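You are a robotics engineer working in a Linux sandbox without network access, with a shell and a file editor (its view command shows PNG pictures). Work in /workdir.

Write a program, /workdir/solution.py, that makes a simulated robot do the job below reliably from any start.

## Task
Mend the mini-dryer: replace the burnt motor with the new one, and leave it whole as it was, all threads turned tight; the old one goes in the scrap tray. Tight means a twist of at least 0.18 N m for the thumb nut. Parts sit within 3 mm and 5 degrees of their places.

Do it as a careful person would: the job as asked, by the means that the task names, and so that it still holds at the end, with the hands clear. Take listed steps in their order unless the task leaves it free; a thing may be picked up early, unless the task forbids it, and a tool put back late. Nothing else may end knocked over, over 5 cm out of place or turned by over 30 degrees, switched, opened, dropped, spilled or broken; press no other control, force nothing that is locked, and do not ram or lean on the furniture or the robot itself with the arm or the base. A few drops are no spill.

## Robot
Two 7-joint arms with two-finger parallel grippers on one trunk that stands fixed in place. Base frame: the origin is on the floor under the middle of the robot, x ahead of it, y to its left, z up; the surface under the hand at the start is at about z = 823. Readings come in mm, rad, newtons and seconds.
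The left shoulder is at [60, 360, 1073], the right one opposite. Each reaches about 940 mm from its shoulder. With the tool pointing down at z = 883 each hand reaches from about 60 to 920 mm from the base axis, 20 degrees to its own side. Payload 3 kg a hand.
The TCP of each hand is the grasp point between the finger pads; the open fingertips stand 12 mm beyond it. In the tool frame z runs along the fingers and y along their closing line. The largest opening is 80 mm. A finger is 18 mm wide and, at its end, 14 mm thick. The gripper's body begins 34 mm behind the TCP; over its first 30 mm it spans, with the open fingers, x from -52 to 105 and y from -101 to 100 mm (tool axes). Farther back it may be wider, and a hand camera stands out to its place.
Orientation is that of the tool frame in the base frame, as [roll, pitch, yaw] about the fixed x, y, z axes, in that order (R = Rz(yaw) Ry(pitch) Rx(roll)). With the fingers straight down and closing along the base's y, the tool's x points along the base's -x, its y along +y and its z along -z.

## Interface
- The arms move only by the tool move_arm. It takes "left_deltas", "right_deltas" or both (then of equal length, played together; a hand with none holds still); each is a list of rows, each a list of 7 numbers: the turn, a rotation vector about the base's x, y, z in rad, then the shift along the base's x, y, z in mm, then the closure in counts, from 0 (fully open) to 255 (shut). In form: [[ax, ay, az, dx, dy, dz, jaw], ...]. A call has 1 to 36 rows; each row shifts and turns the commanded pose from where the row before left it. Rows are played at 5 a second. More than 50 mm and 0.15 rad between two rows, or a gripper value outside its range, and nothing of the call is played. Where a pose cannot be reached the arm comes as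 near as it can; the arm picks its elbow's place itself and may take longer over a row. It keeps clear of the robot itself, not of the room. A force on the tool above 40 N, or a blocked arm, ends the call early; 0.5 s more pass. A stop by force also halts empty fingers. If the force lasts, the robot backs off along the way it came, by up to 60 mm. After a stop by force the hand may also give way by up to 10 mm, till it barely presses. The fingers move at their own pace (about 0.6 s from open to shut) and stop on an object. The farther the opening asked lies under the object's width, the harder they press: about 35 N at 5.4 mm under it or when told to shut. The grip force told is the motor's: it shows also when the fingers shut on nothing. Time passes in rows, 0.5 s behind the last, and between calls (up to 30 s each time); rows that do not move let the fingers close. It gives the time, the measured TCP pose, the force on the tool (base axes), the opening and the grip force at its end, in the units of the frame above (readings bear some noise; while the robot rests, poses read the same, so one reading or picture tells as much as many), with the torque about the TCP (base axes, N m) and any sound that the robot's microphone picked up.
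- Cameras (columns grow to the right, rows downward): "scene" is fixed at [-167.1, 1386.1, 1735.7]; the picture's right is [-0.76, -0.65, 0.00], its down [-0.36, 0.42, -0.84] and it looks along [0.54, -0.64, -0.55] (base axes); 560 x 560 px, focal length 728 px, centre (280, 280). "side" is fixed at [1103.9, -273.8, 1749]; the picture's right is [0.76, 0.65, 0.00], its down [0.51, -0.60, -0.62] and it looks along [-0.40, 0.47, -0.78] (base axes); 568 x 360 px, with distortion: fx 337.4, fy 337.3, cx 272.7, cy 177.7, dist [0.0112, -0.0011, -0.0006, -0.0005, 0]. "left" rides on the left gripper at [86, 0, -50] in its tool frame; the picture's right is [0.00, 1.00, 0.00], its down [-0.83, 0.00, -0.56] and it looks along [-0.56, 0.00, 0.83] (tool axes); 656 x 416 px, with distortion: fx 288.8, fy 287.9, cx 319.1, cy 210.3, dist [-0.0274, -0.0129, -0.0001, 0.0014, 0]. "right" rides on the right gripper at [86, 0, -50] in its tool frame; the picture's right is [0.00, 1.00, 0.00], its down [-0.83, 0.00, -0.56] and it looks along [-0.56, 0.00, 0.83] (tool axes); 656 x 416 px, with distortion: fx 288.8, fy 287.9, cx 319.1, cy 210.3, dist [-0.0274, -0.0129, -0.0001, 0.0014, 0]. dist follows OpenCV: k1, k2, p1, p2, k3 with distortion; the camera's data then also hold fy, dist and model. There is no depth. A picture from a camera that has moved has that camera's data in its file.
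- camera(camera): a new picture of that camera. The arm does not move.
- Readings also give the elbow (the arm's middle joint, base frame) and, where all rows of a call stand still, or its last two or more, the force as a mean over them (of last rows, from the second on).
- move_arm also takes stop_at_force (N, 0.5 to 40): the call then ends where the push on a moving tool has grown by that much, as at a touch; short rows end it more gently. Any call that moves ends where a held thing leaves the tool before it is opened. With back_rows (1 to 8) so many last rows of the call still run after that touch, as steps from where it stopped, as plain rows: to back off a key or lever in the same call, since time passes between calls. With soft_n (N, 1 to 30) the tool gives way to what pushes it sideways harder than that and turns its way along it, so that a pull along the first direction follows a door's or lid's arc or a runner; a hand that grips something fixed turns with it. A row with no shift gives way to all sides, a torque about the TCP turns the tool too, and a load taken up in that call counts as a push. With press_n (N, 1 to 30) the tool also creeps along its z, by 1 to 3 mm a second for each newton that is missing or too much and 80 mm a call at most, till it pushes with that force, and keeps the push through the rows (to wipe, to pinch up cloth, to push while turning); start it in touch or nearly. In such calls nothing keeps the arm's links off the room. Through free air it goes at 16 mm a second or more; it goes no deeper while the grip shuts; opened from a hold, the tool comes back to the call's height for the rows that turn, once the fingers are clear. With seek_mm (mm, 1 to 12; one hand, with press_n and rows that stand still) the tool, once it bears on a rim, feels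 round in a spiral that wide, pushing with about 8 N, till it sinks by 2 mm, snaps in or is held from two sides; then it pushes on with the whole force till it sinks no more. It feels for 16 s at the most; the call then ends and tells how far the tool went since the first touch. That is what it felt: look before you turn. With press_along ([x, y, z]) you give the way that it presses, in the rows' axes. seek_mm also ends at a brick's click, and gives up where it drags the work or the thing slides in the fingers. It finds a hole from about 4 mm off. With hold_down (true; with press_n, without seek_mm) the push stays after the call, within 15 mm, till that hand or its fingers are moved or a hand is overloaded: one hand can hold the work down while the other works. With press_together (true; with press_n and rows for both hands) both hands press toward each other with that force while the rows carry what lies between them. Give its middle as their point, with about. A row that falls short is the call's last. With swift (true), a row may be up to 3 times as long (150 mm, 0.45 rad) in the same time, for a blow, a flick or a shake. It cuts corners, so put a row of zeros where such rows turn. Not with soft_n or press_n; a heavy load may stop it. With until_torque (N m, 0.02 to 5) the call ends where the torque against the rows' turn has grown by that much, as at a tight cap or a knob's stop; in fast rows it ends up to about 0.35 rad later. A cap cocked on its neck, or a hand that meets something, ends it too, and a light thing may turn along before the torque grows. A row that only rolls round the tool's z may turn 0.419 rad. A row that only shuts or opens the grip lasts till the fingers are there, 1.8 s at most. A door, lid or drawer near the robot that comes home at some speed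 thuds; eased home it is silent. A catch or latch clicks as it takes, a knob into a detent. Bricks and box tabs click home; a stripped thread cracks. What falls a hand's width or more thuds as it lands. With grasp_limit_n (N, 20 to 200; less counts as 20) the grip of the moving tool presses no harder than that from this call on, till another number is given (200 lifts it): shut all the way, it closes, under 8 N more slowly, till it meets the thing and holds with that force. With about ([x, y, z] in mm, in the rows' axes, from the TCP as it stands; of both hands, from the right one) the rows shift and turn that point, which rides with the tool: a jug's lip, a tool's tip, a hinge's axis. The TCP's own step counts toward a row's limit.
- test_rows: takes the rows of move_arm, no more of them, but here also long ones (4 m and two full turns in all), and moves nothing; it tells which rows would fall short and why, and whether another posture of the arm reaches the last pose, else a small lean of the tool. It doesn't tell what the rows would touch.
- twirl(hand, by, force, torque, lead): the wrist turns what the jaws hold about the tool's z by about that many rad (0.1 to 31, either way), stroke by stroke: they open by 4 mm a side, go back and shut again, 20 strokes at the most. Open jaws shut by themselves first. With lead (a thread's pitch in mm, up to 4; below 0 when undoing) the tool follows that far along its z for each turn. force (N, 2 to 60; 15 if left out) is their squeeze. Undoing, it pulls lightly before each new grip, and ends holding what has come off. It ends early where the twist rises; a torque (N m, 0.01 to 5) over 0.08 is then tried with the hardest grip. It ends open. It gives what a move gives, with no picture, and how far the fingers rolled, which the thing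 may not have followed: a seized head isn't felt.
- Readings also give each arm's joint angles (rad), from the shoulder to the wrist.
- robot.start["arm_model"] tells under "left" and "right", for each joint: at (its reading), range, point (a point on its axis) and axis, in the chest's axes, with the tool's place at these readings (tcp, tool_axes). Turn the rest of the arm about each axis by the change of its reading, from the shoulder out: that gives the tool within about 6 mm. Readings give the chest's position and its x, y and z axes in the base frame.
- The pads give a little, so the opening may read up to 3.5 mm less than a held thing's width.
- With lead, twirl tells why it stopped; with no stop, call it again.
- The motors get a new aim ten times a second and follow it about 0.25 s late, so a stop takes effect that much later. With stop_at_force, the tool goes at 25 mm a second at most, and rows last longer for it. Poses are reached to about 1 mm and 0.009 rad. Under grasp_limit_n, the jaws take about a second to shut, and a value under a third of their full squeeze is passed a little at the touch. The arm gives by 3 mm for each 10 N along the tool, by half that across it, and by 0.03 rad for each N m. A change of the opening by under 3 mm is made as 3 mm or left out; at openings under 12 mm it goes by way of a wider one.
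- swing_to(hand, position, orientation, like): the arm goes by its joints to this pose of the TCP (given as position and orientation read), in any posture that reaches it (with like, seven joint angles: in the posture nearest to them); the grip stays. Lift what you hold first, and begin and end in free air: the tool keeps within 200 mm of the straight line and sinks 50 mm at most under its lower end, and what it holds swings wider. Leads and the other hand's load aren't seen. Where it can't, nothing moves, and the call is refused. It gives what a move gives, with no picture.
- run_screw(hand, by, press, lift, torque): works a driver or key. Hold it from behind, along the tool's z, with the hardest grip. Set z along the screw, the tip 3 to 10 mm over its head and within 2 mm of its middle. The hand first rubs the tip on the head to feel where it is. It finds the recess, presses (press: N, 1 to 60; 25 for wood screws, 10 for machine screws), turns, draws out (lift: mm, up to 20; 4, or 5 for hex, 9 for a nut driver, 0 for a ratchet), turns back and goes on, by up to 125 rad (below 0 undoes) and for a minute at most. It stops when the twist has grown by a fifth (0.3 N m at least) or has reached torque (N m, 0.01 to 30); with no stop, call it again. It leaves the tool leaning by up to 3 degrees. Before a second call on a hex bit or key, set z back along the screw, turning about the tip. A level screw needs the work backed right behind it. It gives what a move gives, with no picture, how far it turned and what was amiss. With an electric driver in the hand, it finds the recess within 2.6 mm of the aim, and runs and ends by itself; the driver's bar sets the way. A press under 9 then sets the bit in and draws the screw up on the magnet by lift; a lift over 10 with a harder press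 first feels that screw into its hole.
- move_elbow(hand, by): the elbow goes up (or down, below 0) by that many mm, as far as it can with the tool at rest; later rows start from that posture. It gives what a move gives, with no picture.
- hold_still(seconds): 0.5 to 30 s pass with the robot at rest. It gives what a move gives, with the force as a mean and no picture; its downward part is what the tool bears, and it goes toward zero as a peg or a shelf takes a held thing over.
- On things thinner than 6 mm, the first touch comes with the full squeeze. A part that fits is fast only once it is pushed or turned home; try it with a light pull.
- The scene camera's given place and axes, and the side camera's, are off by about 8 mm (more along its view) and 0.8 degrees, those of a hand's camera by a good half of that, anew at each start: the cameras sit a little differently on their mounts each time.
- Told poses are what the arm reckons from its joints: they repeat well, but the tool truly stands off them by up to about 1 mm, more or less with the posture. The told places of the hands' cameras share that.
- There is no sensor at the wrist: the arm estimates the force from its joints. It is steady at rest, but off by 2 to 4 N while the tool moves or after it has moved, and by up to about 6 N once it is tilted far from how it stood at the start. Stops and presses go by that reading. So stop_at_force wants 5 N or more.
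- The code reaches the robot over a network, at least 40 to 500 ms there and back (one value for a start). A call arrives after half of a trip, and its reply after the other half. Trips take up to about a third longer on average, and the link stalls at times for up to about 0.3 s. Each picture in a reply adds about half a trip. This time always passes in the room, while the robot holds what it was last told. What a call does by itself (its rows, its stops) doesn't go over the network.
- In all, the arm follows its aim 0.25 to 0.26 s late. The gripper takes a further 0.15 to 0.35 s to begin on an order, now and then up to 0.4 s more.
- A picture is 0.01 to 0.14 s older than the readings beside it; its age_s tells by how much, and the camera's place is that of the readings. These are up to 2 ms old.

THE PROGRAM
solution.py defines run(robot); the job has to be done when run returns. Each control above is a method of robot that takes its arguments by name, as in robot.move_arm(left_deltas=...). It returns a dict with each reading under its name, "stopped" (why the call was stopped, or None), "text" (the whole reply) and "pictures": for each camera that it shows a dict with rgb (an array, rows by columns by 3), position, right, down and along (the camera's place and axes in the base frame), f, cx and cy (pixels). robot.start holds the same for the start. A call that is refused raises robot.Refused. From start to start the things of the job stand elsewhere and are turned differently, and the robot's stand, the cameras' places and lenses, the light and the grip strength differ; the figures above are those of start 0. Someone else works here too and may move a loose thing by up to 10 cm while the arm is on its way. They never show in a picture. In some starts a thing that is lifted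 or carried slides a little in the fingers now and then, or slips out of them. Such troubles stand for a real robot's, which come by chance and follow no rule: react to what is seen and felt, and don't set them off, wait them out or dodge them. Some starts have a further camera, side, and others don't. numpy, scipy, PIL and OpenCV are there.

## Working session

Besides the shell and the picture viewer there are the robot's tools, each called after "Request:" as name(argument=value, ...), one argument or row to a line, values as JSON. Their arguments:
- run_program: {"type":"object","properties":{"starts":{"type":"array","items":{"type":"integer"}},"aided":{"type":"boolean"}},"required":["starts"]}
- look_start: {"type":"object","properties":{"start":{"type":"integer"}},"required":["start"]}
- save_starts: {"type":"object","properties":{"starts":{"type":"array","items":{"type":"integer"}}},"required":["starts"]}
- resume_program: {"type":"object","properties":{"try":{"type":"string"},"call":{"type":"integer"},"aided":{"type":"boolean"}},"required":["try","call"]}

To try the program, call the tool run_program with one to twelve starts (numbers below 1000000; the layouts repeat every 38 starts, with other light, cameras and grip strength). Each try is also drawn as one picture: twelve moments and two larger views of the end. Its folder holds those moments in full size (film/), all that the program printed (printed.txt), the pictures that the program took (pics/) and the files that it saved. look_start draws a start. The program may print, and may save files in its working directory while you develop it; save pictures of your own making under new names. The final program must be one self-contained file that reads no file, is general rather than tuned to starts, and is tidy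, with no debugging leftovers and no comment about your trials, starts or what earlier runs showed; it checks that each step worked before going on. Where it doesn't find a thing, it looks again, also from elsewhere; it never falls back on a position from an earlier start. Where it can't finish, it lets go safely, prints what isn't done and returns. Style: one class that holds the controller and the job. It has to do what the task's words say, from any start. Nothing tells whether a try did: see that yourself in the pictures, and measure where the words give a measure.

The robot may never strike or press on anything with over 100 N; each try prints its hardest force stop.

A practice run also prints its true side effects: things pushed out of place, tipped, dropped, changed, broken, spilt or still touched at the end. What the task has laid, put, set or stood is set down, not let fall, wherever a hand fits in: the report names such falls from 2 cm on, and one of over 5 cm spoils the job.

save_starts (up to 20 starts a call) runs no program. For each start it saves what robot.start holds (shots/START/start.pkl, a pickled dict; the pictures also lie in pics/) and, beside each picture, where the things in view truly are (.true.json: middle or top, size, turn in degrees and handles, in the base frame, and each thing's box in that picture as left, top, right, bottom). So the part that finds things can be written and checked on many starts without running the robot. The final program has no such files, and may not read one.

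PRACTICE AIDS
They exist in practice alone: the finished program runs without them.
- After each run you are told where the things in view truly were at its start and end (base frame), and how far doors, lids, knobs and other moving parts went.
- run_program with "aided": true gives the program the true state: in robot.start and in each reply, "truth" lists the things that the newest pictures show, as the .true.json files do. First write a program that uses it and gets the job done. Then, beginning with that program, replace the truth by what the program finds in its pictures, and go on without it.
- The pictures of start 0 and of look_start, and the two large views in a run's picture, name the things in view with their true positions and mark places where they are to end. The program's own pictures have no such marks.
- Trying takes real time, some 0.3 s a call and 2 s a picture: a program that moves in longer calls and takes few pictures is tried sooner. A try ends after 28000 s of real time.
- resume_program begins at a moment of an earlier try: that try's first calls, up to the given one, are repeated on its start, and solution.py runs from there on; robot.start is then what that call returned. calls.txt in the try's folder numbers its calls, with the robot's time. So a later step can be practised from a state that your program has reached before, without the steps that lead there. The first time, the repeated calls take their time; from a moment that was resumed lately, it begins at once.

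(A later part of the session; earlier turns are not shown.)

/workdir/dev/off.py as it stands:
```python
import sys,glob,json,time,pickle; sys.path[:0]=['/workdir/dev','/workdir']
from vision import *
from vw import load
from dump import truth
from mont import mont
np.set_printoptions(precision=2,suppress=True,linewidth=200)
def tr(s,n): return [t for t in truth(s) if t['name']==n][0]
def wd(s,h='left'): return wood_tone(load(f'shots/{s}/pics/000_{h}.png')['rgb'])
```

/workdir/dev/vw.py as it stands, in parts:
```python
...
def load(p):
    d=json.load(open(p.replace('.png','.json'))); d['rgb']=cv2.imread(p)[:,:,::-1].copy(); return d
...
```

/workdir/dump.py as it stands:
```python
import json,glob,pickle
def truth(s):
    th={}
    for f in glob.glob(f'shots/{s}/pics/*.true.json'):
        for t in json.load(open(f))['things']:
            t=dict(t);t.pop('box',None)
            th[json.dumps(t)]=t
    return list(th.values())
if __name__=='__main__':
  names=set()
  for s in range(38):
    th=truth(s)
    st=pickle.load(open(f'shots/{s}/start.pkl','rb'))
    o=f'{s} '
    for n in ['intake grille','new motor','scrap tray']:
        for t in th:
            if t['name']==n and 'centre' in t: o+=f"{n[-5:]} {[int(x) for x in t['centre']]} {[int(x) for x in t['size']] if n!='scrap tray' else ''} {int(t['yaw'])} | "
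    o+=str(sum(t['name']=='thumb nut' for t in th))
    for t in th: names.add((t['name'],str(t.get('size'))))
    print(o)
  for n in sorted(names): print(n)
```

```bash
cd /workdir && cat dev/vision.py
```

```text
"""Replace the burnt motor of the mini-dryer.

The left hand undoes the two thumb nuts, lays them, the grille and the air filter on free bench, lifts the
burnt motor out and builds the dryer up again round the new one. The right hand takes the burnt motor on
to the scrap tray where the left one cannot reach it. Everything is found with the hand cameras, which are
first calibrated on the dots of the grille.

Lengths are in mm, angles in rad. A pose is a 4 x 4 matrix in the base frame; that of a part has its origin
in the middle of the part's foot and z along its axis.
"""
from collections import namedtuple

import cv2
import numpy as np
from numpy.linalg import inv, norm
from scipy import ndimage, optimize, spatial
from scipy.spatial.transform import Rotation

DEG = np.pi / 180
UP = np.array([0.0, 0.0, 1.0])

# The dryer. Heights count from the bench.
MOTOR_SEAT, MOTOR_COLLAR, FILTER_SEAT, BOSS_TOP, GRILLE_SEAT = 35.0, 47.0, 85.0, 107.0, 105.0
RIM_TOP, PLATE_TOP, NUT_ON_THREAD, STUD_TIP = 111.5, 117.0, 123.0, 129.7
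STUD_OFFSET = 74.0
DOT_RINGS = ((23.0, 14), (33.0, 20), (43.0, 26), (52.0, 32))
DOT_HEIGHT = PLATE_TOP - GRILLE_SEAT
DOTS = np.array([[radius * np.cos(angle), radius * np.sin(angle), DOT_HEIGHT]
                 for radius, count in DOT_RINGS for angle in np.arange(count) * 2 * np.pi / count])


def arc(radius, height, count, span=2 * np.pi):
    """Outline points (radius, height, angle from the camera's side, 0) on a level circle."""
    return [(radius, height, span * ((i + 0.5) / count - 0.5), 0) for i in range(count)]


def flanks(radius, low, high, count):
    """Outline points (radius, height, 0, side) on the two upright edges of a cylinder's silhouette."""
    return [(radius, height, 0, side) for height in np.linspace(low, high, count) for side in (-1, 1)]


# edges: where a picture shows edges; colours: points by the colour they show; keep: room it takes on the bench
# with the fingers round it; grip: height of the TCP over its foot; width: where it is gripped.
Part = namedtuple("Part", "name edges colours radius keep grip width opening squeeze", defaults=(0,) * 5 + (200,))
NUT_EDGES = arc(13.5, 19, 28) + arc(13.5, 0, 20, 2.4) + flanks(13.5, 3, 15, 5)
MOTOR_EDGES = (arc(13, 70, 24) + arc(11.2, 72, 12) + arc(26.3, 47.7, 28, 4.6) + arc(24.3, 50, 10, 3)
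               + arc(13, 50, 8, 2.4) + arc(25.6, 0, 12, 2) + flanks(13, 54, 66, 3) + flanks(26.3, 8, 42, 5))
NUTS = [Part(name, NUT_EDGES, {"yellow": arc(8, 19, 8) + arc(13.5, 9, 8, 2)}, 14, 40, 15, 27, 46)
        for name in ("first thumb nut", "second thumb nut")]
GRILLE = Part("intake grille", None, None, 59, 62, 28, 30, 50)
FILTER = Part("air filter", arc(29, 22, 48) + arc(13.9, 22, 28) + arc(29, 0, 12, 2),
              {"amber": arc(18, 22, 10) + arc(25, 22, 14)}, 29, 54, 18, 58, 66, 20)
OLD_MOTOR = Part("burnt motor", MOTOR_EDGES, {"grey": arc(6, 72, 6), "dark": arc(19.5, 50, 16, 4)},
                 27, 42, 65, 26, 48)
NEW_MOTOR = OLD_MOTOR._replace(name="new motor", colours={"grey": arc(6, 72, 6), "copper": arc(19.5, 50, 16, 4)})
HOUSING = Part("dryer", arc(59, RIM_TOP, 72) + arc(54.7, RIM_TOP, 96), {"purple": arc(57, RIM_TOP, 36)})
STUD = Part("stud", arc(2, STUD_TIP, 16) + arc(3, STUD_TIP - 1.5, 16) + flanks(3, 118, 127, 8), {})


# ------------------------------------------------------------------------------------------------ poses

def upright(position, yaw=0.0):
    pose = np.eye(4)
    pose[:3, :3] = Rotation.from_euler("z", yaw).as_matrix()
    pose[:3, 3] = position
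    return pose


def tool_pose(position, yaw, lean=0.0):
    """Fingers down, the camera looking toward yaw; lean tips the fingers that way too."""
    pose = upright(position)
    pose[:3, :3] = Rotation.from_euler("yz", [np.pi - lean, yaw]).as_matrix()
    return pose


def place_of(pose):
    return pose[:3, 3].copy()


def yaw_of(pose):
    return np.arctan2(-pose[0, 1], pose[1, 1])


def tilt_of(pose):
    return np.arccos(np.clip(pose[2, 2], -1, 1))


def heading(yaw):
    return np.array([np.cos(yaw), np.sin(yaw), 0.0])


def wrapped(angle, period=2 * np.pi):
    return (angle + period / 2) % period - period / 2


def shifted(pose, shift, turn=(0, 0, 0)):
    """The pose shifted along the base's axes and turned, by a rotation vector, about its own origin."""
    moved = pose.copy()
    moved[:3, :3] = Rotation.from_rotvec(turn).as_matrix() @ pose[:3, :3]
    moved[:3, 3] += shift
    return moved


def at_height(pose, z):
    return shifted(pose, UP * (z - pose[2, 3]))


def transformed(pose, points):
    return np.asarray(points, float) @ pose[:3, :3].T + pose[:3, 3]


def square_grid(half, step):
    """Level offsets (n, n, 3) round a middle."""
    line = np.arange(-round(half / step), round(half / step) + 1) * float(step)
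    return np.stack(np.meshgrid(line, line, [0.0], indexing="ij"), -1)[:, :, 0]


# --------------------------------------------------------------------------------------------- pictures

View = namedtuple("View", "pose lens distortion light edges colours")


def tones(rgb):
    """Log red over green, log green over blue and log brightness: the first two ignore exposure and shade."""
    red, green, blue = np.moveaxis(np.log(np.asarray(rgb, np.float32) + 4), -1, 0)
    return np.stack([red - green, green - blue, (red + green + blue) / 3], -1)


def wood_tone(rgb):
    """The commonest brown of a picture of the bench. All colours are judged against it."""
    pixels = tones(cv2.blur(rgb, (5, 5)))[::4, ::4].reshape(-1, 3)
    pixels = pixels[(pixels[:, 0] > 0.13) & (pixels[:, 0] < 0.7) & (pixels[:, 1] > 0.36)]
    tone = np.median(pixels, axis=0)
    for _ in range(6):
        tone = pixels[norm(pixels[:, :2] - tone[:2], axis=1) < 0.12].mean(axis=0)
    return tone


def remounted(pose, mount):
    """A camera's told pose corrected by its mount error: a shift and a rotation vector in its own axes."""
    return pose @ shifted(np.eye(4), mount[:3], mount[3:])


def make_view(picture, mount, wood):
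    rgb = np.ascontiguousarray(picture["rgb"], np.float32)
    pose = upright(picture["position"])
    pose[:3, :3] = np.transpose([picture["right"], picture["down"], picture["along"]])
    lens = np.array([[picture["f"], 0, picture["cx"]], [0, picture.get("fy", picture["f"]), picture["cy"]], [0, 0, 1]])
    features = tones(rgb + 8) * np.float32([1.2, 1.0, 1.5])
    across, down = (ndimage.gaussian_filter(features, (0.9, 0.9, 0), order=o) for o in ((0, 1, 0), (1, 0, 0)))
    edges = np.stack([(across * across).sum(2), (across * down).sum(2), (down * down).sum(2)], -1)
    red, yellow, light = np.moveaxis(tones(cv2.GaussianBlur(rgb, (0, 0), 0.9)) - wood, -1, 0)
    grey = (np.abs(red + 0.28) < 0.16) & (np.abs(yellow + 0.48) < 0.18)
    colours = {
        "wood": (np.abs(red - 0.02) < 0.11) & (np.abs(yellow - 0.03) < 0.2) & (light > -1.0),
        "yellow": (yellow - 2 * red > 0.45) & (red < -0.04) & (red > -0.42),
        "amber": (np.abs(red - 0.02) < 0.13) & (yellow + 0.3 * light > 0.17),
        "purple": (np.abs(red - 0.15) < 0.33) & (yellow < -0.72),
        "red": (red > 0.25) & (np.abs(yellow + 0.5) < 0.2),
        "grey": grey,
        "dark": (red < -0.04) & (np.abs(yellow + 0.45) < 0.22) & (light < 0.1),
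        "copper": ndimage.maximum_filter((red > 0.02) & (yellow > -0.35), 9) & ndimage.maximum_filter(red < -0.12, 9),
    }
    return View(remounted(pose, mount), lens, np.array(picture.get("dist", np.zeros(5)), float),
                features[..., 2] / 1.5, edges, colours)


def project(view, points):
    """Pixels of base-frame points; far outside the picture for those that the lens cannot see."""
    local = (np.asarray(points, float) - view.pose[:3, 3]) @ view.pose[:3, :3]
    depth = np.maximum(local[..., 2], 1e-3)
    x, y = local[..., 0] / depth, local[..., 1] / depth
    k1, k2, p1, p2, k3 = view.distortion
    square = x * x + y * y
    gain = 1 + square * (k1 + square * (k2 + square * k3))
    bent = np.stack([x * gain + 2 * p1 * x * y + p2 * (square + 2 * x * x),
                     y * gain + 2 * p2 * x * y + p1 * (square + 2 * y * y)], -1)
    return np.where((square < 2.6)[..., None], bent * np.diag(view.lens)[:2] + view.lens[:2, 2], -100.0)


def unproject(view, pixels, z):
    """Where the rays of these pixels meet the level z."""
    flat = cv2.undistortPoints(np.array(pixels, float).reshape(-1, 1, 2), view.lens, view.distortion)[:, 0]
    rays = np.c_[flat, np.ones(len(flat))] @ view.pose[:3, :3].T
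    return place_of(view.pose) + rays * ((z - view.pose[2, 3]) / rays[:, 2:])


def sample(image, pixels):
    """The image's values at any array of pixels, zero outside it."""
    flat = pixels.reshape(-1, 2).astype(np.float32)
    padded = np.resize(flat, (len(flat) // 256 + 1, 256, 2))
    values = cv2.remap(np.asarray(image, np.float32), padded, None, cv2.INTER_LINEAR)
    return values.reshape(-1, *image.shape[2:])[:len(flat)].reshape(pixels.shape[:-1] + image.shape[2:])


# ------------------------------------------------------------------------------------------ round parts

def outline(view, model, places, axes):
    """Points and tangents (places, points, 3) of a round part's model as this camera faces it."""
    radius, height, angle, side = np.transpose(model)
    eye = (place_of(view.pose) - places) @ axes
    grazing = np.arccos(np.minimum(radius / (norm(eye[:, :2], axis=1, keepdims=True) + 1e-6), 1))
    angle = np.arctan2(eye[:, 1:2], eye[:, :1]) + angle + side * grazing
    cos, sin = np.cos(angle), np.sin(angle)
    points = np.stack([radius * cos, radius * sin, np.broadcast_to(height, cos.shape)], -1)
    tangents = np.where((side != 0)[:, None], UP, np.stack([-sin, cos, 0 * cos], -1))
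    return points @ axes.T + places[:, None], tangents @ axes.T


def edge_score(views, part, places, axes=np.eye(3)):
    """For each place, how well the pictures' edges run along the part's outline: 0 by chance, 1 at best."""
    total = 0
    for view in views:
        points, tangents = outline(view, part.edges, places, axes)
        pixels = project(view, points)
        along = project(view, points + 0.1 * tangents) - pixels
        u, v = np.moveaxis(along / (norm(along, axis=-1, keepdims=True) + 1e-9), -1, 0)
        uu, uv, vv = np.moveaxis(sample(view.edges, pixels), -1, 0)
        lengthwise = np.abs(uu * u * u + 2 * uv * u * v + vv * v * v)
        crosswise = np.abs(uu + vv - lengthwise)
        total = total + ((np.sqrt(crosswise) - np.sqrt(lengthwise)) / (np.sqrt(uu + vv) + 0.1)).mean(axis=1)
    return total / len(views)


def colour_score(views, part, places, axes=np.eye(3)):
    """For each place, the share of its points that show the right colour, of the colour that fares worst."""
    shares = [np.mean([sample(view.colours[colour], project(view, outline(view, model, places, axes)[0])).mean(axis=1)
                       for view in views], axis=0) for colour, model in part.colours.items()]
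    return np.min(shares + [np.ones(len(places))], axis=0)


def climb(score, count, step):
    """The offsets near zero at which the score is highest, and that score."""
    simplex = np.r_[np.zeros((1, count)), np.eye(count) * step]
    best = optimize.minimize(lambda offsets: -score(offsets), simplex[0], method="Nelder-Mead",
                             options={"initial_simplex": simplex, "xatol": 0.02, "fatol": 1e-4})
    return best.x, -best.fun


def find_round(views, part, guess, spread, avoid=()):
    """Pose and edge score of an upright round part at the height of the guess; None, 0 if its colours are not there."""
    step = 1.5 if spread > 20 else 0.6
    places = guess + square_grid(spread, step).reshape(-1, 3)
    for other in avoid:
        places = places[norm(places - other, axis=1) > 20]
    colour = colour_score(views, part, places)
    likely = np.argsort(-colour)[:6000]
    likely = likely[colour[likely] > 0.4]
    if not len(likely):
        return None, 0.0
    start = places[likely[np.argmax(edge_score(views, part, places[likely]) + 0.1 * colour[likely])]]
    shift, score = climb(lambda xy: edge_score(views, part, (start + [*xy, 0])[None])[0], 2, step / 2)
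    return upright(start + [*shift, 0]), score


def find_studs(views, housing, spread):
    """The housing's pose, turned by up to spread and refined to fit rim and studs, and the studs' edge score."""
    def studs(centre, yaws):
        arms = STUD_OFFSET * np.array([heading(yaw) for yaw in yaws])
        return (edge_score(views, STUD, centre + arms) + edge_score(views, STUD, centre - arms)) / 2

    def whole(offsets):
        centre = place_of(housing) + [*offsets[:2], 0]
        return studs(centre, [yaw + offsets[2] / STUD_OFFSET])[0] + edge_score(views, HOUSING, centre[None])[0]

    turns = yaw_of(housing) + np.arange(-spread, spread, 0.25 * DEG)
    yaw = turns[np.argmax(studs(place_of(housing), turns))]
    best, _ = climb(whole, 3, 0.3)
    pose = upright(place_of(housing) + [*best[:2], 0], yaw + best[2] / STUD_OFFSET)
    return pose, studs(place_of(pose), [yaw_of(pose)])[0]


# ----------------------------------------------------------------------------------------------- grille

def bright_spots(view, pose, half):
    """Dot-sized bright spots in the plane of the plate of a grille at this pose, in that grille's x and y."""
    step = 0.5
    grid = square_grid(half, step) + UP * DOT_HEIGHT
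    plate = sample(view.light, project(view, transformed(pose, grid)))
    spots = ndimage.gaussian_filter(plate, 1.5 / step) - ndimage.gaussian_filter(plate, 3 / step)
    peaks = (spots == ndimage.maximum_filter(spots, 11)) & (spots > 0.035) & (ndimage.minimum_filter(plate, 25) > 0)
    i, j = np.array(np.nonzero(peaks[1:-1, 1:-1])) + 1

    def vertex(before, after):
        return 0.5 * (before - after) / (before + after - 2 * spots[i, j] - 1e-9)

    return grid[i, j, :2] + step * np.c_[vertex(spots[i - 1, j], spots[i + 1, j]), vertex(spots[i, j - 1], spots[i, j + 1])]


def match_dots(view, guess, spread, scales=(1.0,)):
    """The grille's dots that the view shows near the guessed pose, as (model points, pixels), or None."""
    spots = bright_spots(view, guess, spread + 62)
    if len(spots) < 14:
        return None
    tree = spatial.cKDTree(spots)
    centres = square_grid(spread, 1.5)[..., :2].reshape(-1, 2)
    radii = spatial.distance.cdist(centres, spots)
    profile = np.arange(0, 60, 0.25)
    votes = np.r_[sum(np.exp(-(profile - radius) ** 2 / 3) for radius, _ in DOT_RINGS) - 0.3, 0]
    turned = (DOTS[:, 0] + 1j * DOTS[:, 1]) * np.exp(1j * np.arange(-90, 90) * DEG)[:, None]
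    best_fit, expected = 0, None
    for scale in scales:
        ring_votes = votes[np.minimum(radii * (4 / scale), len(profile)).astype(int)].sum(axis=1)
        for centre in centres[np.argsort(-ring_votes)[:6]]:
            trials = centre + scale * np.stack([turned.real, turned.imag], -1)
            fit = np.exp(-tree.query(trials)[0] ** 2 / 4).sum(axis=1)
            if fit.max() > best_fit:
                best_fit, expected = fit.max(), trials[fit.argmax()]
    if expected is None:
        return None
    for tolerance in (2.5, 1.5, 0.7):
        distance, nearest = tree.query(expected)
        matched = distance < tolerance
        mapping = cv2.findHomography(DOTS[matched, :2], spots[nearest[matched]])[0] if matched.sum() >= 14 else None
        if mapping is None:
            return None
        expected = cv2.perspectiveTransform(DOTS[None, :, :2], mapping)[0]
    seen = np.c_[spots[nearest[matched]], DOTS[matched, 2]]
    return DOTS[matched], project(view, transformed(guess, seen))


def find_grille(view, guess, spread, scales=(1.0,)):
    """The grille's pose from its dots, turned by less than a quarter turn from the guess, or None."""
    dots = match_dots(view, guess, spread, scales)
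    if dots is None:
        return None

    def misses(change):
        pose = shifted(guess, change[:3], change[3:])
        return (project(view, transformed(pose, dots[0])) - dots[1]).ravel()

    level = optimize.least_squares(lambda q: misses(np.r_[q[:3], 0, 0, q[3]]), np.zeros(4), x_scale="jac").x
    level = np.r_[level[:3], 0, 0, level[3]]
    free = optimize.least_squares(misses, level, x_scale="jac").x
    change = free if norm(free[3:5]) > 1.2 * DEG else level
    return shifted(guess, change[:3], change[3:]) if np.median(np.abs(misses(change))) < 0.5 else None


def fit_mount(sightings, grille):
    """A camera's mount error and the level grille's pose, from (view, dots) taken from several sides."""
    mount_spread = np.array([5.0] * 3 + [0.5 * DEG] * 3)
    arm_spread = np.array([0.3] * 3 + [0.001] * 3)

    def misses(values):
        pose = shifted(grille, values[6:9], UP * values[9])
        parts = [values[:6] / mount_spread]
        for (view, (points, pixels)), arm_error in zip(sightings, values[10:].reshape(-1, 6)):
            true_view = view._replace(pose=remounted(view.pose, values[:6] + arm_error))
            parts += [(project(true_view, transformed(pose, points)) - pixels).ravel() / 0.3, arm_error / arm_spread]
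        return np.concatenate(parts)

    best = optimize.least_squares(misses, np.zeros(10 + 6 * len(sightings)), loss="soft_l1", x_scale="jac").x
    return best[:6], shifted(grille, best[6:9], UP * best[9])


def nut_pairs(view, bench):
    """Rough grille poses: midway between two yellow blobs that lie like the dryer's nuts, the most purple first."""
    _, _, stats, centres = cv2.connectedComponentsWithStats(view.colours["yellow"].astype(np.uint8))
    blobs = centres[1:][stats[1:, cv2.CC_STAT_AREA] > 60]
    nuts = unproject(view, blobs, bench + PLATE_TOP + 10) if len(blobs) else []
    poses = [at_height(upright((a + b) / 2, np.arctan2(*(a - b)[1::-1])), bench + GRILLE_SEAT)
             for i, a in enumerate(nuts) for b in nuts[:i] if abs(norm(a - b) - 2 * STUD_OFFSET) < 20]
    return poses


# --------------------------------------------------------------------------------------- bench and tray

MAP_STEP = 4.0
MAP_CELLS = np.stack(np.meshgrid(np.arange(300, 1150, MAP_STEP), np.arange(-700, 900, MAP_STEP), [0.0],
                                 indexing="ij"), -1)[:, :, 0]
MAP_LEVELS = np.array([0, 20, 45, 70, 95, 125, 165])
TRAY_SIDE, TRAY_RIM, TRAY_FLOOR = 140.0, 30.0, 4.0


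def seen_as(view, colours, z):
    """The map's cells at the level z behind which the view shows one of these colours, the fingers aside."""
    mask = np.any([view.colours[colour] for colour in colours], axis=0)
    return sample(mask[:int(0.75 * len(mask))], project(view, MAP_CELLS + UP * z)) > 0.5


def blobs_on_map(mask):
    """The cells (n, 2) of each patch of a map, the largest first."""
    labels, _ = ndimage.label(mask)
    sizes = np.bincount(labels.ravel())[1:]
    return [MAP_CELLS[labels == label + 1, :2] for label in np.argsort(-sizes)[:4]]


def purple_things(view, bench):
    """Places on the bench where something purple of about the dryer's size stands."""
    patches = blobs_on_map(ndimage.binary_opening(seen_as(view, ["purple"], bench + 80)))
    return [np.r_[cells.mean(axis=0), bench] for cells in patches if len(cells) * MAP_STEP ** 2 > 600]


def find_tray(view, bench):
    """The pose of the floor of the red, square scrap tray, or None."""
    footprint = seen_as(view, ["red"], bench + TRAY_FLOOR) & seen_as(view, ["red"], bench + TRAY_RIM)
    for cells in blobs_on_map(ndimage.binary_opening(footprint)):
        centre, sides, angle = cv2.minAreaRect(cells.astype(np.float32))
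        if np.abs(np.array(sides) - TRAY_SIDE).max() < 22 and len(cells) * MAP_STEP ** 2 > 0.7 * TRAY_SIDE ** 2:
            return upright([*centre, bench + TRAY_FLOOR], angle * DEG)
    return None


def free_space(views, bench):
    """For each level over the bench, the cells that are empty: some camera saw bare bench through them."""
    def cleaned(level, colours):
        seen = np.any([seen_as(view, colours, bench + level) for view in views], axis=0)
        return ndimage.binary_closing(ndimage.binary_opening(seen), iterations=2)

    labels, _ = ndimage.label(ndimage.binary_opening(cleaned(0, ["wood"]), iterations=3))
    sizes = np.bincount(labels.ravel())
    top = (labels > 0) & (sizes[labels] * MAP_STEP ** 2 > 20000)
    hull = np.zeros(top.shape, np.uint8)
    if top.any():
        cv2.fillConvexPoly(hull, cv2.convexHull(np.argwhere(top)[:, ::-1].astype(np.int32)), 1)
    before_bench = (np.cumsum(hull, axis=0) < 6) & hull.any(axis=0)
    return np.array([top] + [cleaned(level, ["wood", "red"] if level > TRAY_RIM else ["wood"]) | before_bench
                             for level in MAP_LEVELS[1:]])


def disc(centre, radius):
    return norm(MAP_CELLS[..., :2] - centre[:2], axis=-1) < radius


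def margin_map(free):
    """For each cell, how far it lies inside the free area; negative outside."""
    return (ndimage.distance_transform_edt(free) - ndimage.distance_transform_edt(~free)) * MAP_STEP


def cell_of(points):
    index = np.round((np.asarray(points)[..., :2] - MAP_CELLS[0, 0, :2]) / MAP_STEP).astype(int)
    index = np.clip(index, 0, np.array(MAP_CELLS.shape[:2]) - 1)
    return index[..., 0], index[..., 1]
```

```bash
cd /workdir && cat solution.py && cat dev/vw.py && cat /tmp/t3.py; cat /tmp/cal.py | head -80; ls runs runs/009_start0 runs/009_start0/pics; nproc
```

```text
import time, json
import numpy as np, cv2
from scipy.spatial.transform import Rotation as Rot

DOWN = np.diag([-1.0, 1.0, -1.0])
def Rz(a): return Rot.from_rotvec([0,0,a]).as_matrix()
def Ry(a): return Rot.from_rotvec([0,a,0]).as_matrix()
rad=np.radians
class X:
    def __init__(s, robot):
        s.r=robot; s.st=robot.start; s.jaw={'left':0,'right':0}; s.truth=robot.start.get('truth')
    def pos(s,h): return np.array(s.st[h+'_position'],float)
    def rot(s,h): return Rot.from_euler('xyz',s.st[h+'_orientation']).as_matrix()
    def show(s,h,tag=''):
        t=s.st
        print(tag,'t',t['clock'],'p',t[h+'_position'],'o',t[h+'_orientation'],'F',t[h+'_wrist_force'],'M',t[h+'_moment'],'gap',t[h+'_finger_gap'],t[h+'_finger_force'])
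        ex=[l for l in t['text'].split('\n') if not l.startswith(('left_','right_','clock','chest')) and 'joints allow' not in l]
        if ex: print('    >>',' | '.join(ex).replace('the force on the tool changed by as much as was asked; the commanded pose now lies on the row'+chr(39)+'s line, as far along as the tool got','F'))
    def call(s,name,**k):
        s.st=getattr(s.r,name)(**k)
        if s.st.get('truth'): s.truth=s.st['truth']
        return s.st
    def go(s,h,p=None,R=None,jaw=None,step=40,**k):
        p0,R0=s.pos(h),s.rot(h)
        p=p0 if p is None else np.array(p,float); R=R0 if R is None else R
        if jaw is not None: s.jaw[h]=jaw
        rv=Rot.from_matrix(R@R0.T).as_rotvec(); d=p-p0
        n=int(max(1,np.ceil(np.linalg.norm(d)/step),np.ceil(np.linalg.norm(rv)/0.14)))
        rows=[[*(rv/n),*(d/n),s.jaw[h]]]*n
        for i in range(0,n,36):
            s.call('move_arm',**{h+'_deltas':[[float(x) for x in r] for r in rows[i:i+36]]},**k)
            if s.st['stopped']: break
        s.show(h,'go')
    def grip(s,h,jaw,**k):
        s.jaw[h]=jaw
        s.call('move_arm',**{h+'_deltas':[[0,0,0,0,0,0,jaw]]*3},**k); s.show(h,'grip')
    def pic(s,h):
        r=s.r.camera(camera=h)
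        if r.get('truth'): s.truth=r['truth']
        return r
    def T(s,name): return [t for t in s.truth if t['name']==name and 'centre' in t]
    def view(s,h,target,dist,yaw=0,tilt=0):
        R=Rz(yaw)@Ry(tilt)@DOWN
        along=R@np.array([-0.5625,0,0.8268])
        s.go(h,np.array(target)-along*dist-R@np.array([86,0,-50]),R)
        return s.pic(h)
    def tr(x,h='left'):
        x.pic(h)
        print('   T',[(t['name'][-6:],[int(v) for v in t['centre']],int(t['yaw']),t['tilt']) for t in x.truth if any(k in t['name'] for k in('nut','housing','grille','motor','filter'))])
def J(mm): return int(round(255*(1-mm/80)))
def run(robot):
    x=X(robot); L='left'; x.show=lambda *a:0
    g=np.array(x.T('intake grille')[0]['centre']); log=[]
    x.go('right',[450,-420,1200])
    x.go(L,g+[0,0,45],DOWN); cmd=np.zeros(3)
    for d in ([0,0,0],[0,.4,0],[0,.4,0],[0,.4,0],[0,-.4,0],[0,-.4,0],[.5,0,0],[.5,0,0],[-.5,0,0],[0,0,20],[0,0,-10],[0,0,-10],[0,45,0],[0,-45,0]):
        x.call('move_arm',left_deltas=[[0,0,0,*d,0]]); cmd=cmd+d; a=x.st['left_position']
        x.call('hold_still',seconds=1); b=x.st['left_position']
        r=x.pic(L); log.append(dict(cmd=cmd.tolist(),a=a,b=b,ori=x.st['left_orientation']))
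    print([k for k in r if k!='truth'])
    json.dump(log,open('log.json','w'))
import json,numpy as np,cv2
from scipy.spatial.transform import Rotation as Rot
def load(p):
    d=json.load(open(p.replace('.png','.json'))); d['rgb']=cv2.imread(p)[:,:,::-1].copy(); return d
class V:
    def __init__(s,pic,m=np.zeros(6)):
        s.rgb=pic['rgb']; s.R0=np.array([pic['right'],pic['down'],pic['along']]).T; s.p0=np.array(pic['position'])
        s.K=np.array([[pic['f'],0,pic['cx']],[0,pic.get('fy',pic['f']),pic['cy']],[0,0,1]]); s.d=np.array(pic.get('dist',[0]*5),float); s.set(m)
    def set(s,m):
        s.R=s.R0@Rot.from_rotvec(m[:3]).as_matrix(); s.p=s.p0+s.R0@m[3:6]
    def proj(s,P):
        c=(np.asarray(P,float)-s.p)@s.R; x,y=c[...,0]/c[...,2],c[...,1]/c[...,2]; r=x*x+y*y; k1,k2,p1,p2,k3=s.d
        g=1+r*(k1+r*(k2+r*k3))
        return np.stack([(x*g+2*p1*x*y+p2*(r+2*x*x))*s.K[0,0]+s.K[0,2],(y*g+p1*(r+2*y*y)+2*p2*x*y)*s.K[1,1]+s.K[1,2]],-1)
    def back(s,uv,z):
        n=cv2.undistortPoints(np.array(uv,float).reshape(-1,1,2),s.K,s.d).reshape(-1,2); d=np.c_[n,np.ones(len(n))]@s.R.T
        return s.p+d*((z-s.p[2])/d[:,2])[:,None]
    def top(s,c,z,half,res):
        a=np.arange(-half,half+1e-6,res); X,Y=np.meshgrid(c[0]+a,c[1]+a,indexing='ij')
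        uv=s.proj(np.stack([X,Y,np.full_like(X,z)],-1)).astype(np.float32)
        return cv2.remap(s.rgb,uv[...,0],uv[...,1],cv2.INTER_CUBIC)
exec(open('dev/off.py').read())
ims=[]
for s in (0,2,4,8,10,12,13,15):
    T=tr(s,'dryer housing')['foot_top_z'][0]
    ps=sorted(glob.glob(f'runs/009_start{s}/pics/*left.png'))[:11]
    vs=[make_view(load(p),np.zeros(6),wd(s)) for p in ps]+[make_view(load(f'shots/{s}/pics/000_right.png'),np.zeros(6),wd(s,'right'))]
    t=time.time(); F=free_space(vs,T); t=time.time()-t
    H=(~np.logical_and.accumulate(F[:0:-1])).sum(0)
    im=cv2.applyColorMap((H*42).astype(np.uint8),cv2.COLORMAP_JET); im[F[0]&(H==0)]=255
    im[np.abs(norm(MAP_CELLS[...,:2]-[60,360],axis=-1)-785)<3]=0;im[np.abs(norm(MAP_CELLS[...,:2]-[60,-360],axis=-1)-785)<3]=0
    ims.append(im[45:180,60:350])
    m=np.array(tr(s,'new motor')['centre'])-[0,0,36]
    r=[find_round([v],NEW_MOTOR,m+[40,-30,0],160) for v in vs[:3]]
    print(s,round(t,2),[(None if p is None else (place_of(p)-m)[:2].round().tolist(),round(float(sc),2)) for p,sc in r])
mont(ims,2,'/tmp/a.png',2.2)
import sys,glob; sys.path.insert(0,'dev'); sys.path.insert(0,'.')
from vw import *
from dump import truth
from scipy import ndimage as ni
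from scipy.optimize import least_squares
from scipy.spatial import cKDTree
np.set_printoptions(precision=2,suppress=True,linewidth=200)
exec(open('/tmp/t.py').read().split('np.set_print')[1].split('\n',1)[1].split('for s in')[0])
PAT=np.array([[r*np.cos(2*np.pi*k/n),r*np.sin(2*np.pi*k/n),0] for r,n in((23,14),(33,20),(43,26),(52,32)) for k in range(n)])
Rz=lambda a:Rot.from_rotvec([0,0,a]).as_matrix()
def match(v,c,z,yaw):
    D=dots(v,c,z); T=cKDTree(D); P=(PAT@Rz(yaw).T)[:,:2]
    best=max((np.exp(-T.query(P*k+[a,b])[0]**2/4).sum(),a,b,k) for a in np.arange(-15,16,1.5) for b in np.arange(-15,16,1.5) for k in(.93,.965,1,1.035,1.07))
    Q=P*best[3]+best[1:3]; A=np.c_[P,np.ones(len(P))]
    for tol in(3,1.5,1):
        d,i=T.query(Q); k=d<tol; Q=A@np.linalg.lstsq(A[k],D[i[k]],rcond=None)[0]
    return PAT[k],v.proj(np.c_[D[i[k]]+c[:2],np.full(k.sum(),z)])
for s in (0,2,4,8,10,12,13,15):
    g=[t for t in truth(s) if t['name']=='intake grille'][0]; c=np.array(g['centre']); yaw=np.radians(g['yaw'])
    lg=json.load(open(glob.glob(f'runs/009_start{s}/**/log.json',recursive=True)[0]))['log']
    vs=[V(load(p)) for p in sorted(glob.glob(f'runs/009_start{s}/pics/*left.png'))[3:11]]
    if s==0:
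        for v,l in zip(vs[:4],lg[2:]):
            R=Rot.from_euler('xyz',l['ori']).as_matrix(); print(R.T@(v.p0-l['pos']),(R.T@v.R0[:,2])*100)
    ms=[match(v,c,c[2]-8,yaw) for v in vs]
    def res(q,fs):
        o=[]
        for i,(v,(P,uv)) in enumerate(zip(vs,ms)):
            e=q[12+6*i:18+6*i]
            v.set(q[:6]+e); o.append((v.proj(P*(1+q[10])@Rz(q[9]).T+q[6:9])+q[11]-uv).ravel()/.3); o.append(e/([.001]*3+[.3]*3))
        return np.concatenate(o+[[q[10]*fs,q[11]*1e3]])
    q0=np.r_[np.zeros(6),c-[0,0,8],yaw,0,0,np.zeros(48)]
    f0=least_squares(res,q0,args=(0,),loss='soft_l1',x_scale='jac')
    f=least_squares(res,q0,args=(1e5,),loss='soft_l1',x_scale='jac'); q=f.x
    print(s,[len(m[0]) for m in ms],'scale',(f0.x[10]*100).round(2),'rot',np.degrees(q[:3]),'t',q[3:6],'g',q[6:9]-c,np.degrees(q[9]-yaw).round(2),'px',(np.median(abs(f.fun))*.3).round(2),'nuis',q[12:].reshape(-1,6).std(0)*[1e3,1e3,1e3,1,1,1],'touch',(lg[-1]['pos'][2]-q[8]).round(2))
runs:
003_start0
004_start0
005_start0
006_start0
007_start0
008_start0
009_start0
009_start10
009_start12
009_start13
009_start15
009_start2
009_start4
009_start8
010_start0
011_start4

runs/009_start0:
calls.txt
film
film.png
log.json
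pics
printed.txt
solution.py

runs/009_start0/pics:
000_left.json
000_left.png
000_right.json
000_right.png
000_scene.json
000_scene.png
000_side.json
000_side.png
003_left.json
003_left.png
006_left.json
006_left.png
008_left.json
008_left.png
010_left.json
010_left.png
013_left.json
013_left.png
015_left.json
015_left.png
018_left.json
018_left.png
020_left.json
020_left.png
023_left.json
023_left.png
025_left.json
025_left.png
032_left.json
032_left.png
036_left.json
036_left.png
2
```

View /workdir/start0/pics/000_scene.png

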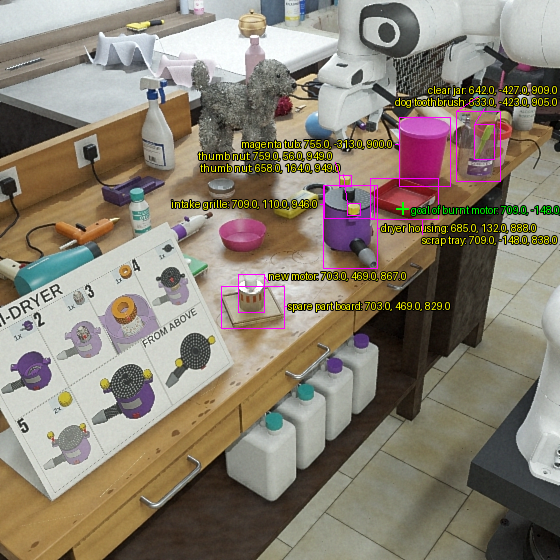

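View /workdir/start0/pics/000_left.png

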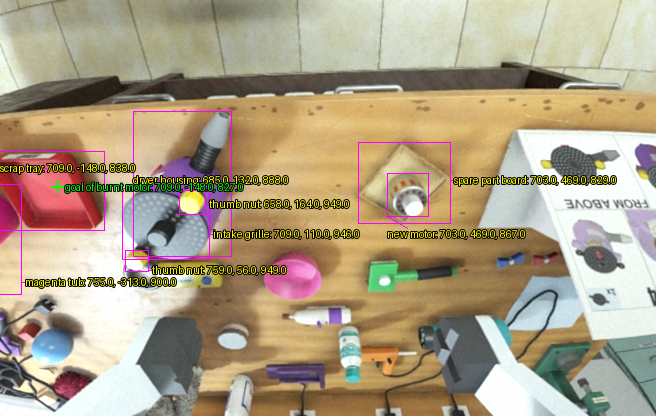

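```bash
cd /workdir && python3 dump.py
```

```text
0 rille [709, 110, 946] [172, 118, 37] -47 | motor [703, 469, 867] [53, 53, 72] -123 |  tray [709, -148, 838]  -91 | 2
1 rille [743, 167, 948] [172, 118, 37] -80 | motor [751, 428, 869] [53, 53, 72] -153 |  tray [760, -139, 840]  -55 | 2
2 rille [695, 62, 947] [172, 118, 37] -143 | motor [768, 375, 867] [53, 53, 72] -94 |  tray [707, -265, 838]  -88 | 2
3 rille [683, 198, 944] [172, 118, 37] -89 | motor [717, 455, 865] [53, 53, 72] -75 |  tray [696, -141, 836]  -59 | 2
4 rille [793, 206, 952] [172, 118, 37] -91 | motor [713, 462, 872] [53, 53, 72] -103 | 2
5 rille [733, 231, 937] [172, 118, 37] -55 | motor [672, 519, 858] [53, 53, 72] -106 |  tray [712, -35, 829]  -112 | 2
6 rille [701, 41, 945] [172, 118, 37] -111 | motor [704, 368, 865] [53, 53, 72] 49 |  tray [668, -261, 836]  -83 | 2
7 rille [697, 62, 947] [172, 118, 37] -49 | motor [641, 460, 868] [53, 53, 72] -96 |  tray [691, -152, 839]  -96 | 2
8 rille [764, 48, 941] [172, 118, 37] -107 | motor [758, 432, 861] [53, 53, 72] -75 | 2
9 rille [761, 61, 944] [172, 118, 37] -103 | motor [726, 437, 865] [53, 53, 72] -73 |  tray [727, -221, 836]  -67 | 2
10 rille [740, -63, 936] [172, 118, 37] -46 | motor [768, 374, 856] [53, 53, 72] -174 |  tray [686, -305, 827]  -69 | 2
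11 rille [712, 207, 943] [172, 118, 37] -105 | motor [761, 457, 863] [53, 53, 72] 94 |  tray [672, -113, 834]  -66 | 2
12 rille [802, 147, 953] [172, 118, 37] -45 | motor [824, 503, 873] [53, 53, 72] 14 |  tray [814, -133, 844]  -97 | 2
13 rille [701, 296, 941] [172, 118, 37] -102 | motor [657, 527, 861] [53, 53, 72] 13 |  tray [716, -71, 832]  -82 | 2
14 rille [674, 68, 936] [172, 118, 37] -96 | motor [694, 407, 857] [53, 53, 72] -30 |  tray [660, -210, 828]  -66 | 2
15 rille [782, 189, 938] [172, 118, 37] -90 | motor [692, 393, 858] [53, 53, 72] 102 |  tray [726, -185, 829]  -76 | 2
16 rille [647, 72, 951] [172, 118, 37] -84 | motor [614, 384, 871] [53, 53, 72] -70 |  tray [686, -222, 842]  -84 | 2
17 rille [753, 175, 946] [172, 118, 37] -95 | motor [676, 442, 867] [53, 53, 72] -148 |  tray [720, -172, 838]  -103 | 2
18 rille [699, 61, 949] [172, 118, 37] -104 | motor [740, 358, 869] [53, 53, 72] -78 |  tray [695, -202, 840]  -84 | 2
19 rille [731, 253, 949] [172, 118, 37] -92 | motor [733, 510, 869] [53, 53, 72] -88 |  tray [732, -72, 840]  -101 | 2
20 rille [731, 68, 940] [172, 118, 37] -95 | motor [728, 442, 861] [53, 53, 72] -37 |  tray [753, -160, 832]  -104 | 2
21 rille [705, 136, 938] [172, 118, 37] -101 | motor [728, 486, 858] [53, 53, 72] 141 |  tray [764, -99, 829]  -79 | 2
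22 rille [745, 61, 940] [172, 118, 37] -53 | motor [775, 356, 860] [53, 53, 72] 108 |  tray [737, -281, 831]  -104 | 2
23 rille [779, 93, 948] [172, 118, 37] -65 | motor [671, 460, 868] [53, 53, 72] -133 | 2
24 rille [749, 33, 936] [172, 118, 37] -113 | motor [719, 408, 856] [53, 53, 72] 94 |  tray [746, -224, 827]  -73 | 2
25 rille [673, 125, 949] [172, 118, 37] -91 | motor [628, 460, 869] [53, 53, 72] -107 |  tray [690, -123, 840]  -73 | 2
26 rille [707, 55, 951] [172, 118, 37] -110 | motor [681, 447, 872] [53, 53, 72] -80 |  tray [750, -188, 843]  -73 | 2
27 rille [702, 5, 938] [172, 118, 37] -108 | motor [719, 438, 858] [53, 53, 72] -124 |  tray [764, -195, 829]  -89 | 2
28 rille [658, 240, 949] [172, 118, 37] -126 | motor [672, 518, 870] [53, 53, 72] -63 |  tray [655, -159, 841]  -64 | 2
29 rille [676, 97, 951] [172, 118, 37] -118 | motor [645, 422, 872] [53, 53, 72] -29 |  tray [654, -119, 843]  -79 | 2
30 rille [790, 201, 953] [172, 118, 37] -100 | motor [785, 446, 874] [53, 53, 72] -15 | 2
31 rille [801, 78, 934] [172, 118, 37] -85 | motor [803, 386, 854] [53, 53, 72] -4 |  tray [808, -195, 825]  -116 | 2
32 rille [699, 144, 944] [172, 118, 37] -96 | motor [689, 455, 864] [53, 53, 72] 76 |  tray [712, -114, 835]  -67 | 2
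33 rille [732, 166, 934] [172, 118, 37] -60 | motor [645, 496, 855] [53, 53, 72] -112 |  tray [679, -63, 826]  -95 | 2
34 rille [775, 252, 937] [172, 118, 37] -110 | motor [741, 534, 858] [53, 53, 72] 167 |  tray [774, -98, 829]  -94 | 2
35 rille [739, 41, 941] [172, 118, 37] -109 | motor [726, 450, 862] [53, 53, 72] 61 |  tray [722, -158, 833]  -108 | 2
36 rille [714, 215, 945] [172, 118, 37] -112 | motor [785, 480, 866] [53, 53, 72] -108 |  tray [711, -173, 837]  -62 | 2
37 rille [789, 189, 935] [172, 118, 37] -99 | motor [688, 496, 856] [53, 53, 72] 101 |  tray [771, -159, 827]  -87 | 2
('bow dish', '[116.0, 110.0, 36.0]')
('chip reader', '[209.0, 88.0, 26.0]')
('chip reader button', 'None')
('clear jar', '[104.0, 99.0, 172.0]')
('dog toothbrush', '[26.0, 12.0, 159.0]')
('dryer housing', '[235.0, 122.0, 130.0]')
('intake grille', '[172.0, 118.0, 37.0]')
('magenta tub', '[140.0, 140.0, 155.0]')
('new motor', '[53.0, 53.0, 72.0]')
('pink tub', '[98.0, 93.0, 104.0]')
('red spatula', '[30.0, 6.0, 122.0]')
('scrap tray', '[134.0, 134.0]')
('scrap tray', '[140.0, 140.0, 30.0]')
('slicker release button', 'None')
('spare lead plug', '[65.0, 34.0, 22.0]')
('spare part board', '[110.0, 110.0, 12.0]')
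('thumb nut', '[28.0, 28.0, 19.0]')
```

```bash
cd /workdir && sed -n '/^def run/,$p' runs/009_start0/solution.py; grep -h -A1 -i "twirl\|tw " runs/008_start0/printed.txt | cut -c1-420 | head -24; grep -h -B3 -A3 "left the tool" runs/008_start0/printed.txt | cut -c1-330 | head -20; grep twirl runs/008_start0/calls.txt | head -8; python3 -c "
import pickle;s=pickle.load(open('shots/0/start.pkl','rb'));print(s.keys());print({k:v for k,v in s['pictures']['left'].items() if k!='rgb'})
for i in range(0,38,5):
  s=pickle.load(open(f'shots/{i}/start.pkl','rb'));print(s['left_position'],s['right_position'],s.get('chest position',s.get('chest_position')))"
```

```text
def run(robot):
    x=X(robot); L='left'; x.show0=x.show; x.show=lambda *a:0
    g=np.array(x.T('intake grille')[0]['centre']); log=[]
    def shot(tag):
        r=x.pic(L); log.append(dict(tag=tag,pos=x.st['left_position'],ori=x.st['left_orientation'],q=x.st['left_joint angles'],truth=x.truth,short='out of reach' in x.st['text']))
    x.go('right',[450,-420,1200])
    for p in ([620,430,1180],[640,130,1180]):
        x.go(L,p,Ry(rad(15))@DOWN); shot('survey')
    d=g[:2]-[60,360]; az=np.arctan2(d[1],d[0]); u=np.array([np.cos(az),np.sin(az),0]); w=np.array([-u[1],u[0],0])
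    c=g+[0,0,75]-u*max(0,np.linalg.norm(d)-765)
    x.go(L,c+w*80-u*20+[0,0,20],Rz(az)@DOWN); shot('side')
    x.go(L,c-w*80-u*20+[0,0,20],Rz(az)@DOWN); shot('side')
    for a in (90,0,-90,-180):
        x.go(L,c,Rz(az+rad(a))@DOWN); shot('yaw')
    for t in (25,-20):
        R=Rz(az-rad(90))@Ry(rad(t))@DOWN
        x.go(L,c-[0,0,80]-R[:,2]*90,R); shot('tilt')
    x.go(L,c,Rz(az)@DOWN,jaw=255)
    o=[]
    for i in range(4):
        o.append(np.round(x.pos(L)-c,1).tolist()); x.go(L,c,Rz(az)@DOWN)
    shot('shut')
    if np.linalg.norm(d)<770:
        x.go(L,g+[0,0,40]); x.go(L,g+[0,0,25],step=1,stop_at_force=5); shot('touch')
    json.dump(dict(log=log,o=o),open('log.json','w'))
twirl t 821.5 p [657.7, 164.2, 957.7] o [3.142, 0.0, -1.055] F [-1.0, -0.6, -0.4] M [-0.09, -0.1, 0.19] gap 41.7 0.0
    >> fingers rolled: 19.897 | strokes: 7
--
twirl t 884.9 p [657.7, 164.5, 954.6] o [3.133, -0.012, -1.061] F [-0.1, -0.4, 0.6] M [-0.1, 0.04, 0.11] gap 41.7 0.1
    >> fingers rolled: 15.708 | strokes: 6
--
twirl t 910.9 p [658.2, 164.4, 953.9] o [3.14, 0.005, 0.509] F [-0.4, -0.3, 0.3] M [-0.38, 0.03, 0.18] gap 41.4 0.1
    >> fingers rolled: 2.356 | strokes: 3 | stopped: the twist at the wrist rose to the torque asked for
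grip t 567.3 p [701.9, 468.6, 896.0] o [3.137, 0.002, -3.142] F [-2.3, -0.2, 0.8] M [-0.11, 0.0, 0.13] gap 25.5 35.1
go t 568.6 p [702.5, 468.2, 951.8] o [3.137, 0.004, -3.142] F [-1.1, -1.3, 0.1] M [-0.08, 0.01, 0.15] gap 0.0 21.9
    >> stopped in row 4 (left hand): the held thing left the tool; the commanded pose is now the measured one
off 7 go t 579.3 p [708.4, 116.8, 917.6] o [-3.14, 0.005, -3.141] F [-1.0, 0.0, 0.6] M [-0.18, 0.04, 0.29] gap 0.0 22.0
off 4 go t 588.5 p [708.2, 114.3, 918.2] o [-3.138, 0.0, -3.141] F [-0.4, -0.3, 0.7] M [-0.12, 0.17, 0.24] gap 0.0 22.6
off 3 go t 597.6 p [707.9, 113.2, 918.0] o [3.136, 0.0, -3.141] F [-0.7, -0.2, 0.4] M [-0.14, -0.17, 0.17] gap 0.0 22.0
5 33.2 s twirl
7 63.6 s twirl
9 82.9 s twirl
11 102.7 s twirl
13 122.9 s twirl
15 142.8 s twirl
17 163.4 s twirl
19 183.4 s twirl
dict_keys(['stopped', 'text', 'clock', 'left_position', 'left_orientation', 'left_wrist_force', 'left_moment', 'left_finger_gap', 'left_finger_force', 'left_joint angles', 'left_elbow', 'right_position', 'right_orientation', 'right_wrist_force', 'right_moment', 'right_finger_gap', 'right_finger_force', 'right_joint angles', 'right_elbow', 'chest position', 'chest axes', 'pictures', 'arm_model'])
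{'position': array([ 462.8,  324. , 1263.9]), 'right': array([-3.e-04,  1.e+00, -7.e-04]), 'down': array([8.266e-01, 6.000e-04, 5.628e-01]), 'along': array([ 5.628e-01, -4.000e-04, -8.266e-01]), 'f': 288.8, 'cx': 319.1, 'cy': 210.3, 'fy': 287.9, 'dist': array([-0.0274, -0.0129, -0.0001,  0.0014,  0.    ]), 'model': 'radial', 'age_s': 0.093}
[549.3, 323.5, 1213.4] [556.5, -128.5, 1177.0] [0.1, -0.0, 1072.9]
[517.6, 441.8, 1172.6] [612.5, -33.3, 1116.7] [-0.0, -0.1, 1073.1]
[490.4, 159.0, 1108.4] [459.8, -328.2, 1196.2] [0.0, -0.1, 1073.1]
[429.6, 317.8, 1192.1] [477.4, -86.8, 1166.2] [-0.1, 0.0, 1072.9]
[471.8, 204.7, 1130.0] [616.9, -168.1, 1163.3] [0.0, 0.1, 1073.0]
[561.3, 357.8, 1178.5] [655.6, -209.0, 1137.6] [0.2, 0.1, 1073.1]
[433.3, 345.9, 1145.4] [475.9, -97.0, 1205.8] [-0.1, 0.0, 1073.1]
[611.5, 275.1, 1181.9] [641.0, -230.0, 1111.8] [-0.0, -0.1, 1073.0]
```

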